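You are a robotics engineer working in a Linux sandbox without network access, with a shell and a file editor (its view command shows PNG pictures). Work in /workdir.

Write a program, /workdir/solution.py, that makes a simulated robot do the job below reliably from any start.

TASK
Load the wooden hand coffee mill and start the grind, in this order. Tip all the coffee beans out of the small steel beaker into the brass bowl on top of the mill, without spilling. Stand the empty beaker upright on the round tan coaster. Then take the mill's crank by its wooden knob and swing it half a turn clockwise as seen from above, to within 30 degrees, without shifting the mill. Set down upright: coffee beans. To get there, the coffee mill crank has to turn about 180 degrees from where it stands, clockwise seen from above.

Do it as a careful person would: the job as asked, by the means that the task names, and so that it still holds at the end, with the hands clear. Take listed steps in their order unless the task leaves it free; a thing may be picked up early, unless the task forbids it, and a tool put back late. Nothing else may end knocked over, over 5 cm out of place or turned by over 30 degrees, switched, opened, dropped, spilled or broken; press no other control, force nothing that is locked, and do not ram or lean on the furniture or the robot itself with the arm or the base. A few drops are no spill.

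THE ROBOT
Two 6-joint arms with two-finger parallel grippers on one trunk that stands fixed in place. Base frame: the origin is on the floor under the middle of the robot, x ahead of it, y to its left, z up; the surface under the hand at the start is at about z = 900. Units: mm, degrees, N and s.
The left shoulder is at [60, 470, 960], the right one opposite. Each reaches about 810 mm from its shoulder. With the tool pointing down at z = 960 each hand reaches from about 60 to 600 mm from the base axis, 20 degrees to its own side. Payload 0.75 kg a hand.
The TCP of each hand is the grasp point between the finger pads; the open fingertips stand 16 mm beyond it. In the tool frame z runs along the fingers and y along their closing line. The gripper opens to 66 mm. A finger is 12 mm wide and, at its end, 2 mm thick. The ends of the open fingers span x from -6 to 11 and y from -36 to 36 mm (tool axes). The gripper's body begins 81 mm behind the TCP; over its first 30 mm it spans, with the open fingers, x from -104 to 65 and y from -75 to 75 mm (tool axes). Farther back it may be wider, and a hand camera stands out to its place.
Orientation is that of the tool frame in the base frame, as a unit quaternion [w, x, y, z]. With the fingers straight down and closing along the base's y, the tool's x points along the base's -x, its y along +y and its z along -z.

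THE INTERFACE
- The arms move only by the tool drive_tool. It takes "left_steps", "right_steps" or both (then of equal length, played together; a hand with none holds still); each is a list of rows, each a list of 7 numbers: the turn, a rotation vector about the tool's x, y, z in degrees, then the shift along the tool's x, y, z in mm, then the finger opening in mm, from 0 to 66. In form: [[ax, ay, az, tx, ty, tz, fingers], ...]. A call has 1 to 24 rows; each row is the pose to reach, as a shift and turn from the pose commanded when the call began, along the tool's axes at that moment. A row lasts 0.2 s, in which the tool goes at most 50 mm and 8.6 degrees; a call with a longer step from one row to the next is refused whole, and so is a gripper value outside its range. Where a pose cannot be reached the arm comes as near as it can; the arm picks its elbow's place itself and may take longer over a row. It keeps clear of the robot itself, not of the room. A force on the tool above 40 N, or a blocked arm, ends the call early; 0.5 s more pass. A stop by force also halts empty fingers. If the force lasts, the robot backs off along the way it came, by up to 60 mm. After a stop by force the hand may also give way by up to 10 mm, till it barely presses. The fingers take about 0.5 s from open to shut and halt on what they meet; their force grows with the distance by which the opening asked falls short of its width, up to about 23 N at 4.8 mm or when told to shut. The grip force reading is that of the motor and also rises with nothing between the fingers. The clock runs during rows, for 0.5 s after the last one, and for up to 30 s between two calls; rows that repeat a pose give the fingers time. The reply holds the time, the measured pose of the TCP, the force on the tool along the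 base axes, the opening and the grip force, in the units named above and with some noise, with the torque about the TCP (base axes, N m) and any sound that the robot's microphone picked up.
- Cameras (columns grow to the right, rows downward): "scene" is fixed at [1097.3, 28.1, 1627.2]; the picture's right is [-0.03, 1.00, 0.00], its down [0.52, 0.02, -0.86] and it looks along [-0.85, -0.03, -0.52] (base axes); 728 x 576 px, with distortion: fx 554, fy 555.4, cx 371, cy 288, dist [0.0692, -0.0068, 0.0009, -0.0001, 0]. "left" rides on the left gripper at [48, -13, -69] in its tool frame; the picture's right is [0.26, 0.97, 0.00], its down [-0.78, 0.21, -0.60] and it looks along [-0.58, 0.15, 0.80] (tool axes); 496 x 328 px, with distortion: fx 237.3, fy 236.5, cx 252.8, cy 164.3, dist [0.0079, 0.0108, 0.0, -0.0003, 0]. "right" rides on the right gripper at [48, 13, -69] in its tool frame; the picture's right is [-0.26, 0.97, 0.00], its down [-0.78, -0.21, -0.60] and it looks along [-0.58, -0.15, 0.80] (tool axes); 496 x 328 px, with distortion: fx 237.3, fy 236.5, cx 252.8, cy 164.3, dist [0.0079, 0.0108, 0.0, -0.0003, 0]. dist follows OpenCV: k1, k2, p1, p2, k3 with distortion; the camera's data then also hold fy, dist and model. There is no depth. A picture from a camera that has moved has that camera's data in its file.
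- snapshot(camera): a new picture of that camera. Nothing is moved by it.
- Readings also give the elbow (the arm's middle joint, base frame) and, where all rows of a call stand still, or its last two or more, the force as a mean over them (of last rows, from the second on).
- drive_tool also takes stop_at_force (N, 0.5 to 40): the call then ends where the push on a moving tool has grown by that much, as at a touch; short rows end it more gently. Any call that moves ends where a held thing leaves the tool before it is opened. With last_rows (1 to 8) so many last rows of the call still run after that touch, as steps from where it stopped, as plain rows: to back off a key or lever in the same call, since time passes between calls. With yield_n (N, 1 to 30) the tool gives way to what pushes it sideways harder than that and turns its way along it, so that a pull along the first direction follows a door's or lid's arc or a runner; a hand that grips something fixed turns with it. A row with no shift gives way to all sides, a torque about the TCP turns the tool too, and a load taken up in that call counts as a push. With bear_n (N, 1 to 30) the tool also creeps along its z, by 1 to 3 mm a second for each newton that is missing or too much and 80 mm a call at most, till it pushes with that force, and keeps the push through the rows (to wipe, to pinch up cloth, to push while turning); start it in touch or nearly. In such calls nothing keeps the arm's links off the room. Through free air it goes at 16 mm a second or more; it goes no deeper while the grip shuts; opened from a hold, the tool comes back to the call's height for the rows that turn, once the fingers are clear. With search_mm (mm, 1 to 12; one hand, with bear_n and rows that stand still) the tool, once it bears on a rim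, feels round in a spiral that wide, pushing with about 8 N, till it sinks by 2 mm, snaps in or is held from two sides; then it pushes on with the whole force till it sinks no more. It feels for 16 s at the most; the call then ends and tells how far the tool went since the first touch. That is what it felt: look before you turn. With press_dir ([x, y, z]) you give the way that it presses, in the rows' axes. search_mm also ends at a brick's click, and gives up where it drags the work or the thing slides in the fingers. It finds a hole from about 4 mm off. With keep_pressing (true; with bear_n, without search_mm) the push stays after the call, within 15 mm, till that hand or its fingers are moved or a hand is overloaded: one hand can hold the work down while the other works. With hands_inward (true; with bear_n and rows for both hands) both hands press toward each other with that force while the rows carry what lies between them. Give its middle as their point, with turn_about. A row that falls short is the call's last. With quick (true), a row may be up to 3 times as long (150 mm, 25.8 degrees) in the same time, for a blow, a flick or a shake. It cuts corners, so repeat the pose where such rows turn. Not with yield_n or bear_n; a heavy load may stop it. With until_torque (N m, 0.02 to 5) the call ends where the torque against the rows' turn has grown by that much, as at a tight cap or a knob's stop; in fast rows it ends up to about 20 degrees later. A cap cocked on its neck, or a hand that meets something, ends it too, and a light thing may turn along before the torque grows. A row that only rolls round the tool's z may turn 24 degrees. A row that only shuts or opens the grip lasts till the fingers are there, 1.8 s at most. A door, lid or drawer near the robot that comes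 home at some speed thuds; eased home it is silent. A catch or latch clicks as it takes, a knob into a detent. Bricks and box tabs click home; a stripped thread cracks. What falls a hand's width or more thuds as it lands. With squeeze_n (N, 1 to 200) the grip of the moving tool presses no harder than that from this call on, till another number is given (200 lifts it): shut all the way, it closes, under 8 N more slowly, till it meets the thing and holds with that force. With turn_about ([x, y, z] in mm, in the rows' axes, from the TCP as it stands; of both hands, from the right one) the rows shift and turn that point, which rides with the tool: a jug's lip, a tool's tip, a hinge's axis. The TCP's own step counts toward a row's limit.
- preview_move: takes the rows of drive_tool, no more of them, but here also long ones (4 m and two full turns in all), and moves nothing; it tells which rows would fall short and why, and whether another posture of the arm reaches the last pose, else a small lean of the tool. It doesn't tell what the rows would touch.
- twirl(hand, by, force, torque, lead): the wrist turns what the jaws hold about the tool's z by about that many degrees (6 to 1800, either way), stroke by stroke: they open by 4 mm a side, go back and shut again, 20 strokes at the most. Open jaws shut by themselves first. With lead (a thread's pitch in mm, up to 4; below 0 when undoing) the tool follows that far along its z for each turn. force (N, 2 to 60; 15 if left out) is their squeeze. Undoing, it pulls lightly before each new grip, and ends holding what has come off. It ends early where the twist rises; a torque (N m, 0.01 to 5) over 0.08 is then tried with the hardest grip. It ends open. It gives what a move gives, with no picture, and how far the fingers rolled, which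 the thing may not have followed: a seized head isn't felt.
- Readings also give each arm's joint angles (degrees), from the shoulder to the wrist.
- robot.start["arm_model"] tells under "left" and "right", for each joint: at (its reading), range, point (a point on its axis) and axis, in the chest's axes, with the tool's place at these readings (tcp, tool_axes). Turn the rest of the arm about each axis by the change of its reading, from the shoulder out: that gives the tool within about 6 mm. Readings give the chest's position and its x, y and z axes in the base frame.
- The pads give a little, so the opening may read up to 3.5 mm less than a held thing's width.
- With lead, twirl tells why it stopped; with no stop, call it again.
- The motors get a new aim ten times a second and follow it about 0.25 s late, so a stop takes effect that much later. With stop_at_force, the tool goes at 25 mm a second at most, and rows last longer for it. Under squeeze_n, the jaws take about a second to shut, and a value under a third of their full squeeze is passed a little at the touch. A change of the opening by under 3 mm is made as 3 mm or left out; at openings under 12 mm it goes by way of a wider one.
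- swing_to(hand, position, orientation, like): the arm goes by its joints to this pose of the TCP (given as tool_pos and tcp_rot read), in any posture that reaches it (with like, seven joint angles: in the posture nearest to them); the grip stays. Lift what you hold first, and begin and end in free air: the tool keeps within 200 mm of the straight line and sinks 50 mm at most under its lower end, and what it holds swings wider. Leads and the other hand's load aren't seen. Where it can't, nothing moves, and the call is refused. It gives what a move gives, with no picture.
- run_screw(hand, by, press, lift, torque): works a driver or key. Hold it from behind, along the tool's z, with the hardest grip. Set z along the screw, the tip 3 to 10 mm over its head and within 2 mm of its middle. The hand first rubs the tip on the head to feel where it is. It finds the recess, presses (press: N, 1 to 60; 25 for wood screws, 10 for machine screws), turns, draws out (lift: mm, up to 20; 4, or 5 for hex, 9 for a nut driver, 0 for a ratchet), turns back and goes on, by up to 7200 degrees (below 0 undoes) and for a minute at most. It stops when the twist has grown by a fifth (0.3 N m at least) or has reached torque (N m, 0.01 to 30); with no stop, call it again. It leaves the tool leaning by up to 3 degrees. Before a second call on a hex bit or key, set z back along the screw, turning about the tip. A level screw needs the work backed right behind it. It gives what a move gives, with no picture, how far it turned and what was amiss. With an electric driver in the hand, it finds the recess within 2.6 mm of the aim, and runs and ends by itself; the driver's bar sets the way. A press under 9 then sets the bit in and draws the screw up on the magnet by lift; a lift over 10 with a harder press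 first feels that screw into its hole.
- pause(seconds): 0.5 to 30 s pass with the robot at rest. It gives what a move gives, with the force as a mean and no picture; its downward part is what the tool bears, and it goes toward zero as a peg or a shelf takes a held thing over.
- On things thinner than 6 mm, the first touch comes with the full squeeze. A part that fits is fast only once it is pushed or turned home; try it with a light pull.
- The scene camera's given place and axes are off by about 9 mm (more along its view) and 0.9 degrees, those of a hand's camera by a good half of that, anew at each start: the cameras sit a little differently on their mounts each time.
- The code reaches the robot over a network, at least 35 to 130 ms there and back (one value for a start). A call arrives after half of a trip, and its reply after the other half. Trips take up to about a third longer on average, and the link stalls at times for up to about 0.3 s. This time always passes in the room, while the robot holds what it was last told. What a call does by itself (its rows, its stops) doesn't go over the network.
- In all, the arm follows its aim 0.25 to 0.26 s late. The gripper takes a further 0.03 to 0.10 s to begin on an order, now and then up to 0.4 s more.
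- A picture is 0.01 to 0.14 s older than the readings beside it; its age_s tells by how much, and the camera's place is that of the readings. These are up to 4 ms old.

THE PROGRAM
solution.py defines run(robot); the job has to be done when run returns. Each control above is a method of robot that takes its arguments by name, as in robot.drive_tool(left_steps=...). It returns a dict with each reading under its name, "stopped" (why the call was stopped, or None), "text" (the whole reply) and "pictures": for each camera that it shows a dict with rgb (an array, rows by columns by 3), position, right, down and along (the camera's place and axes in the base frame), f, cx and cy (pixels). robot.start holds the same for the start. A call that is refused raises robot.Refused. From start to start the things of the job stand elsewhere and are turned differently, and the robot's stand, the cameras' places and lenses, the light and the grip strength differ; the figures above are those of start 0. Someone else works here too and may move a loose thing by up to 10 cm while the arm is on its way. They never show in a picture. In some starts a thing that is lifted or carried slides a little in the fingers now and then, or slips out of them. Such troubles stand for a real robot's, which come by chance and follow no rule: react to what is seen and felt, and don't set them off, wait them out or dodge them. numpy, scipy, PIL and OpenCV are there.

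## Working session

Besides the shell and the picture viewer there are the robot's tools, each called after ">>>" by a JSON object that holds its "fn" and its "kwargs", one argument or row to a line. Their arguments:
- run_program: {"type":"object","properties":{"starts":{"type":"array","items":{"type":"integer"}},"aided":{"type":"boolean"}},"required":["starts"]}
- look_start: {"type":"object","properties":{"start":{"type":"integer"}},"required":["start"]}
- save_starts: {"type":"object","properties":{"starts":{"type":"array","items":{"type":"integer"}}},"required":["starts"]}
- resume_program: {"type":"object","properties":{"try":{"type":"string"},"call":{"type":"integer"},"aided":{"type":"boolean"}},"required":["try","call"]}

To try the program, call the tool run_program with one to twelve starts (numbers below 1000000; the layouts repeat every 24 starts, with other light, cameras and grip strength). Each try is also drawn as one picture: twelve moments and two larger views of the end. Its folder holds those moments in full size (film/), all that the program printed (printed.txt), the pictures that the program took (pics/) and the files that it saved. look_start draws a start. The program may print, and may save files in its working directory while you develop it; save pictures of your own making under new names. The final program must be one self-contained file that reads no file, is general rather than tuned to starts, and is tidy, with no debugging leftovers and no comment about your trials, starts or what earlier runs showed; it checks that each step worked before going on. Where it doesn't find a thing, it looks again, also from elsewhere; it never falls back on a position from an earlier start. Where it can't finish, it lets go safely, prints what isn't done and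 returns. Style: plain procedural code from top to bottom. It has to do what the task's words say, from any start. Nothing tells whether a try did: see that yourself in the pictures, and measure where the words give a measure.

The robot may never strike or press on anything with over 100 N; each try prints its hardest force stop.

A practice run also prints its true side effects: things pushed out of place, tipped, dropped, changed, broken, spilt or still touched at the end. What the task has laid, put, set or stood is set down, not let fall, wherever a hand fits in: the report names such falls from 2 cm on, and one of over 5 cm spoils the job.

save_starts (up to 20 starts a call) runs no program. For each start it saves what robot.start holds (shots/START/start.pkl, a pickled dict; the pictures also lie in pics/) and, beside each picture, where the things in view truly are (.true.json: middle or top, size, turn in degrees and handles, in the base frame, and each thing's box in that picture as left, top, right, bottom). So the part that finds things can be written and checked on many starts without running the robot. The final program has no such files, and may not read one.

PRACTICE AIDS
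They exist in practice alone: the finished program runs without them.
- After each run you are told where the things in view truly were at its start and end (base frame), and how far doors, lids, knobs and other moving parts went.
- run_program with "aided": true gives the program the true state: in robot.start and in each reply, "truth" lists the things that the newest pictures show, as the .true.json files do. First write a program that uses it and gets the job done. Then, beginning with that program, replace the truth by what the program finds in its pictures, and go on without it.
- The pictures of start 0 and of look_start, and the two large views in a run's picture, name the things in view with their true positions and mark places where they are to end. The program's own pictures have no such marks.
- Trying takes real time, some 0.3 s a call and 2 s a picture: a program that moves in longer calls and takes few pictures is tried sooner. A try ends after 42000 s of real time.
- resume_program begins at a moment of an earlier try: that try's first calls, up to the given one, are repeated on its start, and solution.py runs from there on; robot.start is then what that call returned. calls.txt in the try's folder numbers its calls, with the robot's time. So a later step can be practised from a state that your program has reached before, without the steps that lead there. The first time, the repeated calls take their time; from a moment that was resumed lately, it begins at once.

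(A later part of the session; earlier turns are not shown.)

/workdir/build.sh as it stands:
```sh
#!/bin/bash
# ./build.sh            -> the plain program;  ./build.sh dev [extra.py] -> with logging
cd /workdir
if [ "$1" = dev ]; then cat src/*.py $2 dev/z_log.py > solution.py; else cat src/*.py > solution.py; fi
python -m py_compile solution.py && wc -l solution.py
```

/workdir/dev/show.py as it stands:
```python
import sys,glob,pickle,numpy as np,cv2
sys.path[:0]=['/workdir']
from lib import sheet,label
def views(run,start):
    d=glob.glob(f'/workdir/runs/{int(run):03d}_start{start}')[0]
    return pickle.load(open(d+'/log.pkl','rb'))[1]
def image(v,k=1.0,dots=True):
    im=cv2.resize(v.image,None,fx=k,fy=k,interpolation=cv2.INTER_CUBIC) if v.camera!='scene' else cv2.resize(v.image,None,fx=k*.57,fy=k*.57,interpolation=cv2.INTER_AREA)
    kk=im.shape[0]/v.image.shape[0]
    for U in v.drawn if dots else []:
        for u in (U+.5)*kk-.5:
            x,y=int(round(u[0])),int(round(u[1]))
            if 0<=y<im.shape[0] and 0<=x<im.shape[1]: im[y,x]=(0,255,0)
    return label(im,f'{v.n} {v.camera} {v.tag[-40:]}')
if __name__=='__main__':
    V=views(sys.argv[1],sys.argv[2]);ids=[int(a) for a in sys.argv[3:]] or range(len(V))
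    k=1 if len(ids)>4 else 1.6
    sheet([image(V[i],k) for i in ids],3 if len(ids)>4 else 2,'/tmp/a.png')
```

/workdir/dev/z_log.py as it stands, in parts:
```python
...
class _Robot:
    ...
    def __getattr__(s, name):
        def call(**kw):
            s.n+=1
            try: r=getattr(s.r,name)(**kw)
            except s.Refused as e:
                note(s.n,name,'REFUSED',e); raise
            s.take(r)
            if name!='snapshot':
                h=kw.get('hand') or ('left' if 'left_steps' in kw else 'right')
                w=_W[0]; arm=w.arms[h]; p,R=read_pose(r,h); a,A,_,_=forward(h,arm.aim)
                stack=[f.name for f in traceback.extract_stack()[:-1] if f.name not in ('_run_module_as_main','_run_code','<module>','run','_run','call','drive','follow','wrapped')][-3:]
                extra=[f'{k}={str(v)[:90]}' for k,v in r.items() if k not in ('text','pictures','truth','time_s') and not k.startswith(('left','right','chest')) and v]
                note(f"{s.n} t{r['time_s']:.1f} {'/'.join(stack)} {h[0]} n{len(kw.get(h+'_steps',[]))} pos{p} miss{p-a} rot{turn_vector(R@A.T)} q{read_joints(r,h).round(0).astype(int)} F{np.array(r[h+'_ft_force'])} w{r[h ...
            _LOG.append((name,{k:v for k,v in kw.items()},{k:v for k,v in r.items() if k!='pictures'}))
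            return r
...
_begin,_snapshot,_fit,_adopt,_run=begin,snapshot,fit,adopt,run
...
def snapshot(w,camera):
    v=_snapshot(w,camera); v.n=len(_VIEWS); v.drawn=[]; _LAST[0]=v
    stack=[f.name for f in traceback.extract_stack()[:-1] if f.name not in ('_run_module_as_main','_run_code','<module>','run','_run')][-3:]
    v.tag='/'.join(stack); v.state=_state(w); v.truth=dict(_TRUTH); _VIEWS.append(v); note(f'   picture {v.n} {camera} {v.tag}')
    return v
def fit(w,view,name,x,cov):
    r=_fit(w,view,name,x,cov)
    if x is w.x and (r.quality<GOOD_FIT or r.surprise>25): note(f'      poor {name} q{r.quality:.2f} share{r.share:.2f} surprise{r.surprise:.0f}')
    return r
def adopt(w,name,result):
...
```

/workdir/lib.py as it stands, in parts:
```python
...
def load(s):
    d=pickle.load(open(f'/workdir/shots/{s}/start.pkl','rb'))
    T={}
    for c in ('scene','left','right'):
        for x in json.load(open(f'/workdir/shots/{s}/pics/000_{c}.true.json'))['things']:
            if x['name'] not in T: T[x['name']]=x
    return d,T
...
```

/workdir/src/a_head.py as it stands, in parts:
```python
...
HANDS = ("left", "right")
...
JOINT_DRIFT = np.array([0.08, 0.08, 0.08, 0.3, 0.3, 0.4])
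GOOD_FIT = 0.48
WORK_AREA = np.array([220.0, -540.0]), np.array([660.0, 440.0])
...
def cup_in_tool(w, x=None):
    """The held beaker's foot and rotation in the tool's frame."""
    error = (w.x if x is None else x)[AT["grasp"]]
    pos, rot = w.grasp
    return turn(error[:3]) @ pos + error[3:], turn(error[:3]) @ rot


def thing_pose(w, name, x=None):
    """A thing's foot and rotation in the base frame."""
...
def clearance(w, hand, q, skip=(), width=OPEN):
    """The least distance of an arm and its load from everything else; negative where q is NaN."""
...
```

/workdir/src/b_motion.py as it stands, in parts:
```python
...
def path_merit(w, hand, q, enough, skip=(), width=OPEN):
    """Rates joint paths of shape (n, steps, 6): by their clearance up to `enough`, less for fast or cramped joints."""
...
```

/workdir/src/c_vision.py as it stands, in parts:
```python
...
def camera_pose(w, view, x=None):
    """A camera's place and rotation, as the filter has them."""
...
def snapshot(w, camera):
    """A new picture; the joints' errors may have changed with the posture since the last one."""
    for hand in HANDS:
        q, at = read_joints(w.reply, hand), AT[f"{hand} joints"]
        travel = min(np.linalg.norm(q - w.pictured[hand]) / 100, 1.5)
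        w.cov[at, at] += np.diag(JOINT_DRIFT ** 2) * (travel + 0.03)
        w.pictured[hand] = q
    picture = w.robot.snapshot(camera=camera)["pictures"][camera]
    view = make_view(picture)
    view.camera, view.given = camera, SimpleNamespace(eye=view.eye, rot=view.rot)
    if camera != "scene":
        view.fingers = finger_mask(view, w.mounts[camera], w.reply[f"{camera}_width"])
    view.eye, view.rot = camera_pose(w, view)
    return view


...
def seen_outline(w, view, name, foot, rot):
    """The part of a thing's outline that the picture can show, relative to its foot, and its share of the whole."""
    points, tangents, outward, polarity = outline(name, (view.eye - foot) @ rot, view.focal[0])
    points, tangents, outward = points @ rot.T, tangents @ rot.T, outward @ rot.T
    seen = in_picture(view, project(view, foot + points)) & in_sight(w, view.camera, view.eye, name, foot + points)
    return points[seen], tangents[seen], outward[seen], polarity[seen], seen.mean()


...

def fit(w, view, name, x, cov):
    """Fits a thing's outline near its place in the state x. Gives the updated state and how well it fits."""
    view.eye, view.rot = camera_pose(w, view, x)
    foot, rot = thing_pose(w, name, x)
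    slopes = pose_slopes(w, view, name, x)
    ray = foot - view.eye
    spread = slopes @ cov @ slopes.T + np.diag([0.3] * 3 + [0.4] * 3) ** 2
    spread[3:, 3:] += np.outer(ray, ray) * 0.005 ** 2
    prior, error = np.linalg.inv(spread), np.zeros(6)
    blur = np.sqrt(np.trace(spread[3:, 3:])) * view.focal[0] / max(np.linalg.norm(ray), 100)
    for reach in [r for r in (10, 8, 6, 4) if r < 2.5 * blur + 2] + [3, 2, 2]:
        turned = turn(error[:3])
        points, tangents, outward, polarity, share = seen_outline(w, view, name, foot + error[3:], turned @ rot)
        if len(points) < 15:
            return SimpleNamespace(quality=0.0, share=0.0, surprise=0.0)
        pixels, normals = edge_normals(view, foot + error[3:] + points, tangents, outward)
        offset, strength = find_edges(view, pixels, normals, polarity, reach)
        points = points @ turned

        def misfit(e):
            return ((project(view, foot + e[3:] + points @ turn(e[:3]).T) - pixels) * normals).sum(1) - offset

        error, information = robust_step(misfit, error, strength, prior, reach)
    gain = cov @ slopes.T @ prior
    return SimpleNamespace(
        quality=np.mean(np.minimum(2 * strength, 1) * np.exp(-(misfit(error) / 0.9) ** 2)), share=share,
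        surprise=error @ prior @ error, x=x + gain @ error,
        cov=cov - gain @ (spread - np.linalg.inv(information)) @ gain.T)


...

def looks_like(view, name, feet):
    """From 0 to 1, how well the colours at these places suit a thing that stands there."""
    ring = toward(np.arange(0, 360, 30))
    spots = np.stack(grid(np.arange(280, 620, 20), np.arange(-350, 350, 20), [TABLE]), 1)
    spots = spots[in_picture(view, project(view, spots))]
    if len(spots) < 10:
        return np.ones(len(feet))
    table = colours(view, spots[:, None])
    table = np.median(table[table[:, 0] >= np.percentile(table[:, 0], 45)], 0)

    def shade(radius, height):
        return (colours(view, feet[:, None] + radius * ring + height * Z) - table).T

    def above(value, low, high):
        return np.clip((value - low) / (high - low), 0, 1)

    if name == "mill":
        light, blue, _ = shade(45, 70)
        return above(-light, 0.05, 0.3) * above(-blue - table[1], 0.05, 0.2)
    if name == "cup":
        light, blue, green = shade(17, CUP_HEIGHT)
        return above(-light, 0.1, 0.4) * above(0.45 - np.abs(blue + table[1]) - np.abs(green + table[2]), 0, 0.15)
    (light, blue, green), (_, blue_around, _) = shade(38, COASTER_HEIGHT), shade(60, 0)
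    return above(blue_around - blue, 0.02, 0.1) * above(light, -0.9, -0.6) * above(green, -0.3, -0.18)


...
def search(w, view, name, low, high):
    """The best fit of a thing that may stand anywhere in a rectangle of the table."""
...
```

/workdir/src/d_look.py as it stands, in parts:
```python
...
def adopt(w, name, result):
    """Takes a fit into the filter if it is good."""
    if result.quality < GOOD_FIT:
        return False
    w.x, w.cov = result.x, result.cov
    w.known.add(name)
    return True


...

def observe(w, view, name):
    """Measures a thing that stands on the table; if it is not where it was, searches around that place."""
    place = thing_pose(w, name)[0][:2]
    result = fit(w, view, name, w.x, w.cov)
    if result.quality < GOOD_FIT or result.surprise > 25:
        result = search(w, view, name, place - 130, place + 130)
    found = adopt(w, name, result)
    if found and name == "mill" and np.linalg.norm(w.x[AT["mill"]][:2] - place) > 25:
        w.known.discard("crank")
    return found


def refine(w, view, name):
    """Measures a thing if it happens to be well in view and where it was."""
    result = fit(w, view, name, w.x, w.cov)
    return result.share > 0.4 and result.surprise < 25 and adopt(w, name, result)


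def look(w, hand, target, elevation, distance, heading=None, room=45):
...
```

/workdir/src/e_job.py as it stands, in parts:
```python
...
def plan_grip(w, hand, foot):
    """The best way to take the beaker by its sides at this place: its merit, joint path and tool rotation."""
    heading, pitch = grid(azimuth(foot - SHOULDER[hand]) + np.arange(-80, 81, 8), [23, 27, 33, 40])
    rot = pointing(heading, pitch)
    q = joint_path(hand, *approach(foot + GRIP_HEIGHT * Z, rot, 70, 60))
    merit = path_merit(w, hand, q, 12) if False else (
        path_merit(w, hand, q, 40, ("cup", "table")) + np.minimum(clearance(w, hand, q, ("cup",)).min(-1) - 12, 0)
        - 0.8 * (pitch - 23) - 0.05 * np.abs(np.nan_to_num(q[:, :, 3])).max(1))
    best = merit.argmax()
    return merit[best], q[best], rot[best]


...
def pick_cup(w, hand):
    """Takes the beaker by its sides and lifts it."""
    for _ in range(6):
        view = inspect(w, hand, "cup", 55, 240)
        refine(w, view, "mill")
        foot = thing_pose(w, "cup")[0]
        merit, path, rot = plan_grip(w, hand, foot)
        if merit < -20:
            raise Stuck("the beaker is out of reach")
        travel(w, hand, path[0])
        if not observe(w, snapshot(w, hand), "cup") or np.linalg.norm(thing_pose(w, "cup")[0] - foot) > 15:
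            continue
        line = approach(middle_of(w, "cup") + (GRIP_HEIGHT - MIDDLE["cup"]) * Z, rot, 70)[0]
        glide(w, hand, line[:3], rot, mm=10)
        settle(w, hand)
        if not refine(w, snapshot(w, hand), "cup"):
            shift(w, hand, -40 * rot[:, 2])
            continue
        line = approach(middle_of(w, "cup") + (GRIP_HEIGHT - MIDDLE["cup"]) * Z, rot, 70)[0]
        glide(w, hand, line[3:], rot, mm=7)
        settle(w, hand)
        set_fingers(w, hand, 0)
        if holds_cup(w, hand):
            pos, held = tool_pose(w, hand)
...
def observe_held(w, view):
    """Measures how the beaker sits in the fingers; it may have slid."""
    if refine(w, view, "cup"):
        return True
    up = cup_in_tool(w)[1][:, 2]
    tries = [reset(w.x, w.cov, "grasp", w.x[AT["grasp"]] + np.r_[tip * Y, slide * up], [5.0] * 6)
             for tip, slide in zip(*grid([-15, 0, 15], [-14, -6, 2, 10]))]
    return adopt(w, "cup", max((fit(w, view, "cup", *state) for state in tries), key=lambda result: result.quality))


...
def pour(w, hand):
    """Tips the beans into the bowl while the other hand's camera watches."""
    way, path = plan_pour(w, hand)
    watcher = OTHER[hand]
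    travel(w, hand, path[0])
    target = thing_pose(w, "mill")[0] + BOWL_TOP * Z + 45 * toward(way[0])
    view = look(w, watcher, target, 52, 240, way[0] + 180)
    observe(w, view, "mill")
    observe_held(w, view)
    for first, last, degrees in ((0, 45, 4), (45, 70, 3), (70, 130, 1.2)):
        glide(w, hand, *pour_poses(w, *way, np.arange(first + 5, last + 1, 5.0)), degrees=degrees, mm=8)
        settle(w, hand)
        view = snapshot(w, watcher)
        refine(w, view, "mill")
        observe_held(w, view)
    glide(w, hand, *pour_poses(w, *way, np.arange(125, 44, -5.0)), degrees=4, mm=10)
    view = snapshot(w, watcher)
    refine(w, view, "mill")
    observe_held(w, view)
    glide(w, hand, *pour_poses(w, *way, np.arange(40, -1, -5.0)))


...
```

```bash
cd /workdir && python - <<'E'
p='src/c_vision.py';s=open(p).read()
s=s.replace('''    """A new picture; the joints' errors may have changed with the posture since the last one."""
    for hand in HANDS:
''','''    """A new picture, with the arms at rest; the joints' errors may have changed with the posture since the last."""
    w.reply = w.robot.pause(seconds=0.6)
    for hand in HANDS:
''')
s=s.replace('''def fit(w, view, name, x, cov):
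    """Fits a thing's outline near its place in the state x. Gives the updated state and how well it fits."""
''','''def fit(w, view, name, x, cov, guess=None):
    """Fits a thing's outline, from its place in the state x or in a guess. Gives the new state and how well it fits."""
''')
s=s.replace('''    prior, error = np.linalg.inv(spread), np.zeros(6)
    blur = np.sqrt(np.trace(spread[3:, 3:])) * view.focal[0] / max(np.linalg.norm(ray), 100)
''','''    prior, error = np.linalg.inv(spread), np.zeros(6) if guess is None else slopes @ (guess - x)
    blur = np.sqrt(np.trace(spread[3:, 3:])) * view.focal[0] / max(np.linalg.norm(ray), 100) * (guess is None)
''')
open(p,'w').write(s)
p='src/a_head.py';s=open(p).read()
s=s.replace("GOOD_FIT = 0.48",'GOOD_FIT = {"mill": 0.45, "crank": 0.5, "cup": 0.58, "coaster": 0.55}')
open(p,'w').write(s)
p='src/d_look.py';s=open(p).read()
s=s.replace("result.quality < GOOD_FIT:\n        return False","result.quality < GOOD_FIT[name]:\n        return False")
a=s.index('def observe');b=s.index('def look')
s=s[:a]+'''def observe(w, view, name):
    """Measures a thing that stands on the table: where it was, or near by if it fits clearly better there."""
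    view.eye, view.rot = camera_pose(w, view)
    foot, rot = thing_pose(w, name)
    if seen_outline(w, view, name, foot, rot)[4] < 0.4:
        return False
    result = search(w, view, name, foot[:2] - 130, foot[:2] + 130)
    fits = [fit(w, view, name, w.x, w.cov, guess) for guess in ([None, result.x] if result.quality else [None])]
    unmoved = max(fits, key=lambda each: each.quality * (each.surprise < 25))
    if unmoved.surprise < 25 and unmoved.quality > result.quality - 0.08:
        result = unmoved
    found = adopt(w, name, result)
    if found and name == "mill" and np.linalg.norm(thing_pose(w, name)[0] - foot) > 25:
        w.known.discard("crank")
    return found


'''+s[b:]
open(p,'w').write(s)
p='src/e_job.py';s=open(p).read()
s=s.replace('refine(w, view, "mill")','observe(w, view, "mill")').replace('refine(w, snapshot(w, hand), "cup")','observe(w, snapshot(w, hand), "cup")')
s=s.replace('''    if refine(w, view, "cup"):
        return True
    up = cup_in_tool(w)[1][:, 2]
''','''    result = fit(w, view, "cup", w.x, w.cov)
    if result.quality > 0.7 and result.surprise < 25:
        return adopt(w, "cup", result)
    up = cup_in_tool(w)[1][:, 2]
''')
s=s.replace('''    merit = path_merit(w, hand, q, 12) if False else (
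        path_merit(w, hand, q, 40, ("cup", "table")) + np.minimum(clearance(w, hand, q, ("cup",)).min(-1) - 12, 0)
        - 0.8 * (pitch - 23) - 0.05 * np.abs(np.nan_to_num(q[:, :, 3])).max(1))
''','''    merit = (path_merit(w, hand, q, 40, ("cup", "table")) + np.minimum(clearance(w, hand, q, ("cup",)).min(-1) - 12, 0)
             - 0.8 * (pitch - 23) - 0.05 * np.abs(np.nan_to_num(q[:, :, 3])).max(1))
''')
open(p,'w').write(s)
p='dev/z_log.py';s=open(p).read()
s=s.replace("def fit(w,view,name,x,cov):\n    r=_fit(w,view,name,x,cov)\n    if x is w.x and (r.quality<GOOD_FIT or","def fit(w,view,name,x,cov,guess=None):\n    r=_fit(w,view,name,x,cov,guess)\n    if x is w.x and (r.quality<GOOD_FIT[name] or")
s=s.replace("if name!='snapshot':","if name not in ('snapshot','pause'):")
open(p,'w').write(s)
E
./build.sh dev
```

```text
1165 solution.py
```

>>> {"fn": "run_program", "kwargs": {
  "starts": [0],
  "aided": true
}}

```text
start 0: the program ran to its end; ended at 37 s after 24 calls; force stops 0; side effects: bean cup is still touched; picture: runs/011_start0/film.png
truly, at the start (base frame, mm): coffee bean cup middle [333.0, -164.0, 943.0], turned 158.0 degrees; coffee mill middle [470.0, -63.0, 992.0], turned 90.0 degrees; coaster middle [398.0, 158.0, 903.0], turned -1.0 degrees; coffee mill crank middle [505.0, -21.0, 1113.0], turned to 40.0 degrees (shut 0.0, open 360.0); egg cup middle [330.0, -613.0, 924.0], turned 90.0 degrees; water jug middle [581.0, -392.0, 975.0], turned -100.0 degrees; kitchen scale tare button middle [569.0, 345.0, 919.0], slid to -0.0 (shut 0.0, open 2.0); wooden spoon middle [560.0, -640.0, 908.0], turned -87.0 degrees; kitchen scale middle [655.0, 400.0, 909.0], turned -90.0 degrees
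truly, at the end (base frame, mm): coffee bean cup middle [549.0, -179.0, 1067.0], turned -155.0 degrees; coffee mill middle [470.0, -63.0, 992.0], turned 90.0 degrees; coaster middle [398.0, 158.0, 903.0], turned -1.0 degrees; coffee mill crank middle [505.0, -21.0, 1113.0], turned to 40.0 degrees (shut 0.0, open 360.0); pasta dough middle [645.0, -180.0, 917.0], turned -90.0 degrees; dough plate middle [645.0, -180.0, 908.0], turned -90.0 degrees; coffee grounds box middle [486.0, -63.0, 940.0], turned 90.0 degrees; water jug middle [581.0, -392.0, 975.0], turned -100.0 degrees; cream jug middle [723.0, -371.0, 955.0], turned -70.0 degrees; juice glass middle [725.0, -10.0, 943.0], turned -90.0 degrees; orange half middle [675.0, 105.0, 931.0], turned -90.0 degrees; fruit board middle [675.0, 150.0, 907.0], turned -90.0 degrees; soda bottle middle [912.0, 20.0, 1013.0], turned -90.0 degrees; orange half middle [675.0, 195.0, 931.0], turned -90.0 degrees
truly, parts that move: coffee mill crank turns from 0 (shut) to 360 (open) degrees: 40 at the start, 40 to 40 on the way, 40 at the end; kitchen scale tare button slides from 0 (shut) to 2 (open) mm: -0 at the start, -0 to -0 on the way, -0 at the end
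try: _run(_Robot(robot))
         ~~~~^^^^^^^^^^^^^^^
  File "solution.py", line 1102, in run
    pour(w, "right")
    ~~~~^^^^^^^^^^^^
  File "solution.py", line 1066, in pour
    view = look(w, watcher, target, 52, 240, way[0] + 180)
  File "solution.py", line 904, in look
    raise Stuck(f"the {hand} hand finds no place to look from")
<run_path>.Stuck: the left hand finds no place to look from
```

```bash
cd /workdir && tail -n +10 runs/011_start0/log.txt | cut -c1-200; python dev/show.py 11 0 4 5 6 7 8 9 10
```

```text
8 t11.9 look/travel/swing r n0 pos[ 284.3 -231.8 1097. ] miss[0.6 0.2 1.2] rot[ 0.4 -0.3  0.1] q[ 42 -13  98   8  84  -8] F[2.4 1.  7.8] w65.9 g0.0
   picture 3 right pick_cup/inspect/look
      adopt cup q0.90 share1.00 surprise3 at [ 334.9 -165.3  900.2] moved [3.2 1.8 0.2] err [ 1.9 -1.3 -0.3] tilt 0/0 
      adopt mill q0.58 share0.96 surprise4 at [471.4 -66.  900. ] moved [ 0. -2.  0.] err [ 1.4 -3.   0. ] 0.7
11 t17.1 pick_cup/travel/swing r n0 pos[ 250.6 -261.2 1020.3] miss[-1.3  1.6  0.9] rot[0.1 0.  0.2] q[ 47 -47 158   4   4   0] F[7.6 6.9 5.1] w65.9 g0.0
12 t18.4 pick_cup/travel/swing r n0 pos[ 294.5 -220.7  970.8] miss[-0.4  0.5  1.5] rot[0.2 0.2 0.2] q[ 47 -22 156   1 -19   3] F[-6.9 -9.7  0.5] w65.9 g0.1
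   picture 4 right pick_cup
      adopt cup q0.80 share0.74 surprise2 at [ 336.2 -167.5  899.9] moved [ 0.9  0.6 -0.1] err [ 3.2 -3.5 -0.6] tilt 0/0 
15 t21.4 pick_cup/glide r n5 pos[ 317.5 -204.3  957.9] miss[ 0.8  0.6 -0.3] rot[ 0.1 -0.3 -0. ] q[ 47 -13 152   3 -24   1] F[-8.6 -7.4  3.9] w65.9 g0.0
   picture 5 right pick_cup
      adopt cup q0.79 share0.74 surprise3 at [ 336.3 -167.2  899.9] moved [0.1 0.3 0. ] err [ 3.3 -3.2 -0.6] tilt 0/0 
18 t25.2 pick_cup/glide r n9 pos[ 343.4 -176.2  942.2] miss[-0.2  0.2  0.5] rot[-0.1 -0.2  0. ] q[ 47  -3 146   3 -28   0] F[-9.6 -8.4  4.1] w65.9 g0.1
19 t26.7 pick_cup/set_fingers r n4 pos[ 344.  -175.1  942.5] miss[0.4 1.3 0.8] rot[ 0.3 -0.4  0.3] q[ 47  -3 145   2 -28   1] F[-8.5 -6.1  3.8] w54.7 g22.9
20 t28.5 pick_cup/shift/glide r n6 pos[ 343.  -175.8  964.6] miss[ 0.1 -0.1 -2.2] rot[-0.5  0.1  0.1] q[ 47  -8 144   3 -21   0] F[ -0.4  -1.1 -13. ] w54.7 g23.0
21 t30.2 pick_cup/shift/glide r n6 pos[ 341.5 -174.2  998.9] miss[-0.3  0.4 -2.9] rot[-0.4  0.1  0.1] q[ 47 -13 141   3 -12   0] F[  0.3  -1.3 -12.4] w54.7 g22.9
22 t32.3 pour/travel/swing r n0 pos[ 296.8 -214.5 1119.6] miss[-0.   0.2 -2.6] rot[ 0.   0.2 -0.2] q[ 47 -37 133   2  18   1] F[  0.8  -1.5 -10.8] w54.7 g22.6
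23 t35.5 pour/travel/swing r n0 pos[ 499.6 -214.7 1131.8] miss[-0.4  0.5 -0.7] rot[-0.  -0.3 -0. ] q[  8  21  73  70  85 -91] F[-19.3  -2.1  -8. ] w54.7 g23.1
24 t36.5 pour/travel/swing r n0 pos[ 553.3 -186.2 1081.2] miss[ 1.2 -0.5 -1.2] rot[-0.4 -0.2 -0.1] q[ 11  34  60  70  83 -91] F[-23.6  -4.3  -5.5] w54.7 g22.9
Traceback (most recent call last):
  File "solution.py", line 1160, in run
    try: _run(_Robot(robot))
         ~~~~^^^^^^^^^^^^^^^
  File "solution.py", line 1102, in run
    pour(w, "right")
    ~~~~^^^^^^^^^^^^
  File "solution.py", line 1066, in pour
    view = look(w, watcher, target, 52, 240, way[0] + 180)
  File "solution.py", line 904, in look
    raise Stuck(f"the {hand} hand finds no place to look from")
<run_path>.Stuck: the left hand finds no place to look from

joints [ 0.5  0.2 -0.  -1.2 -0.  -1.4] [ 1.  -0.1  0.1 -2.8 -1.6 -0.8] cpu 7Traceback (most recent call last):
  File "/workdir/dev/show.py", line 18, in <module>
    sheet([image(V[i],k) for i in ids],3 if len(ids)>4 else 2,'/tmp/a.png')
                 ~^^^
IndexError: list index out of range
```

View /tmp/a.png

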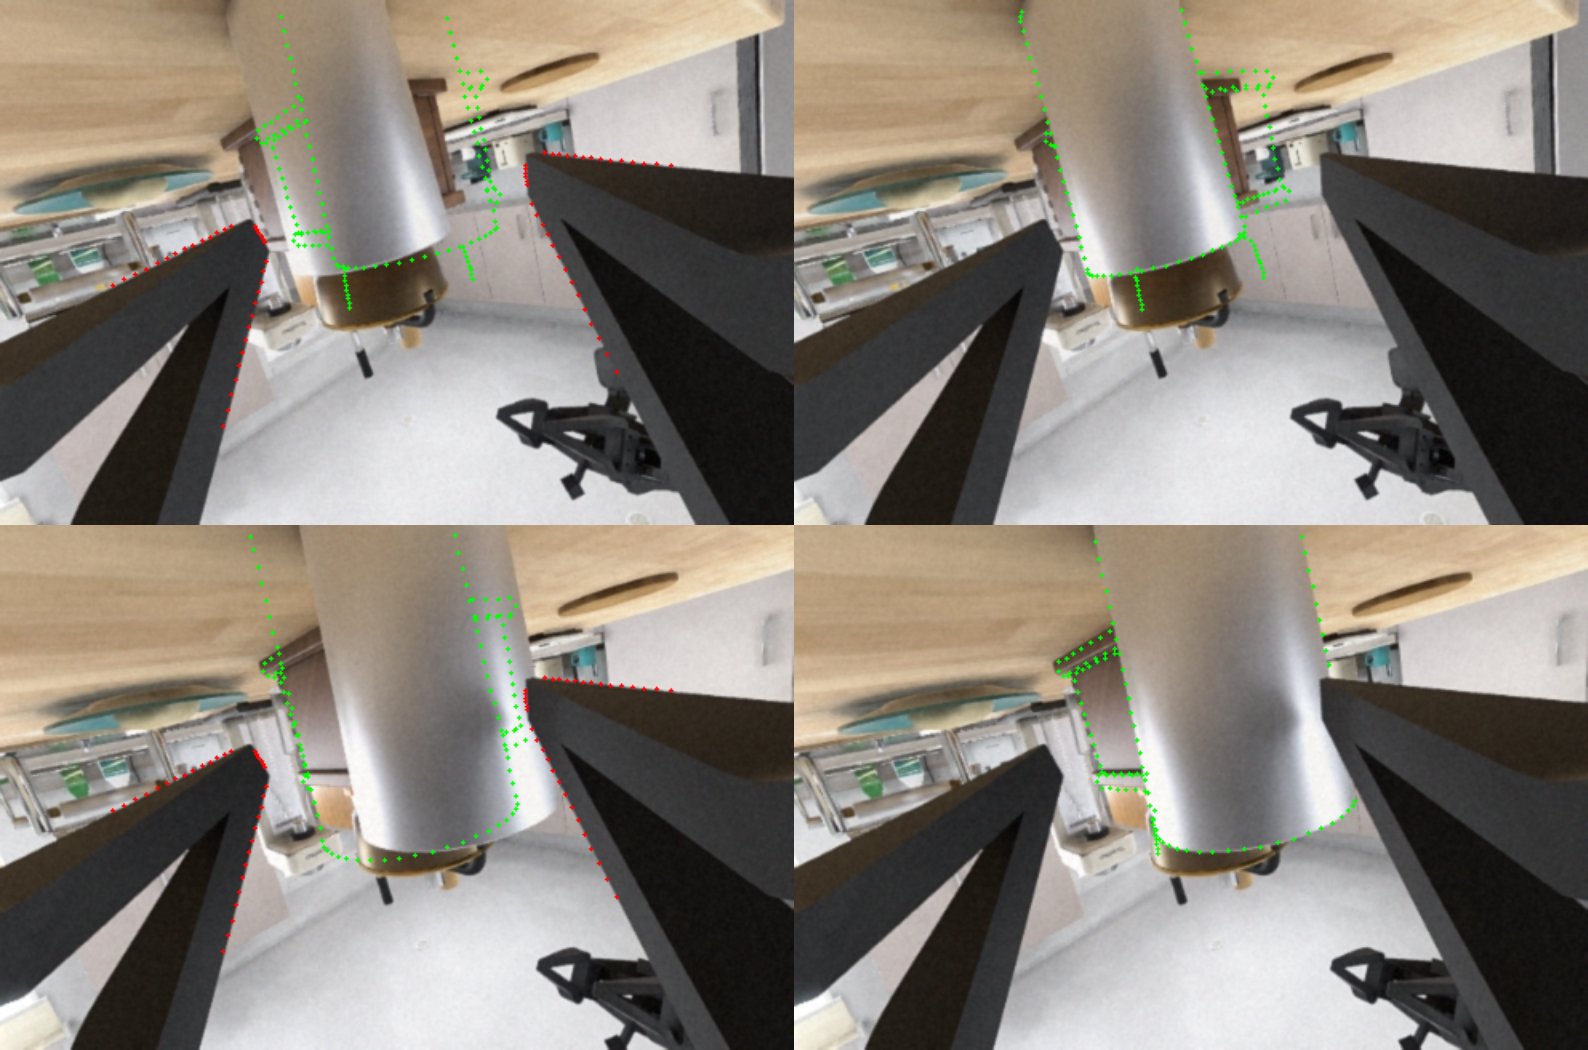

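```bash
cd /workdir && python - <<'E'
from lib import *
import json
for s in range(24):
    T={}
    for k in (s,s+24,s+48):
        for c in ('scene','left','right'):
            for x in json.load(open(f'shots/{k}/pics/000_{c}.true.json'))['things']: T.setdefault(x['name'],x)
    m=np.array(T['coffee mill']['centre'][:2]);c=np.array(T['coffee bean cup']['centre'][:2]);o=np.array(T['coaster']['centre'][:2]);out=[]
    for n,t in T.items():
        if n.startswith(('coffee mill','coffee gr','coaster','coffee bean')) or 'size' not in t: continue
        p=np.array(t['centre'][:2]);r=max(t['size'][:2])/2;top=t['foot_top_z'][1]-900
        d=[np.linalg.norm(p-a)-r for a in (m,c,o)]
        if top>45 and (d[0]<200 or d[1]<130 or d[2]<130): out.append(f'{n}@{p.astype(int)} r{r:.0f} h{top:.0f} d{np.round(d).astype(int)}')
    print(s,'; '.join(out))
E
```

```text
0 
1 
2 
3 
4 
5 
6 
7 water jug@[ 631 -442] r68 h150 d[318 120 541]
8 water jug@[ 581 -442] r68 h150 d[260 124 453]
9 water jug@[ 631 -292] r68 h150 d[257  85 419]
10 
11 water jug@[ 581 -442] r68 h150 d[373  54 472]
12 
13 
14 
15 
16 
17 
18 
19 
20 
21 
22 
23 
```

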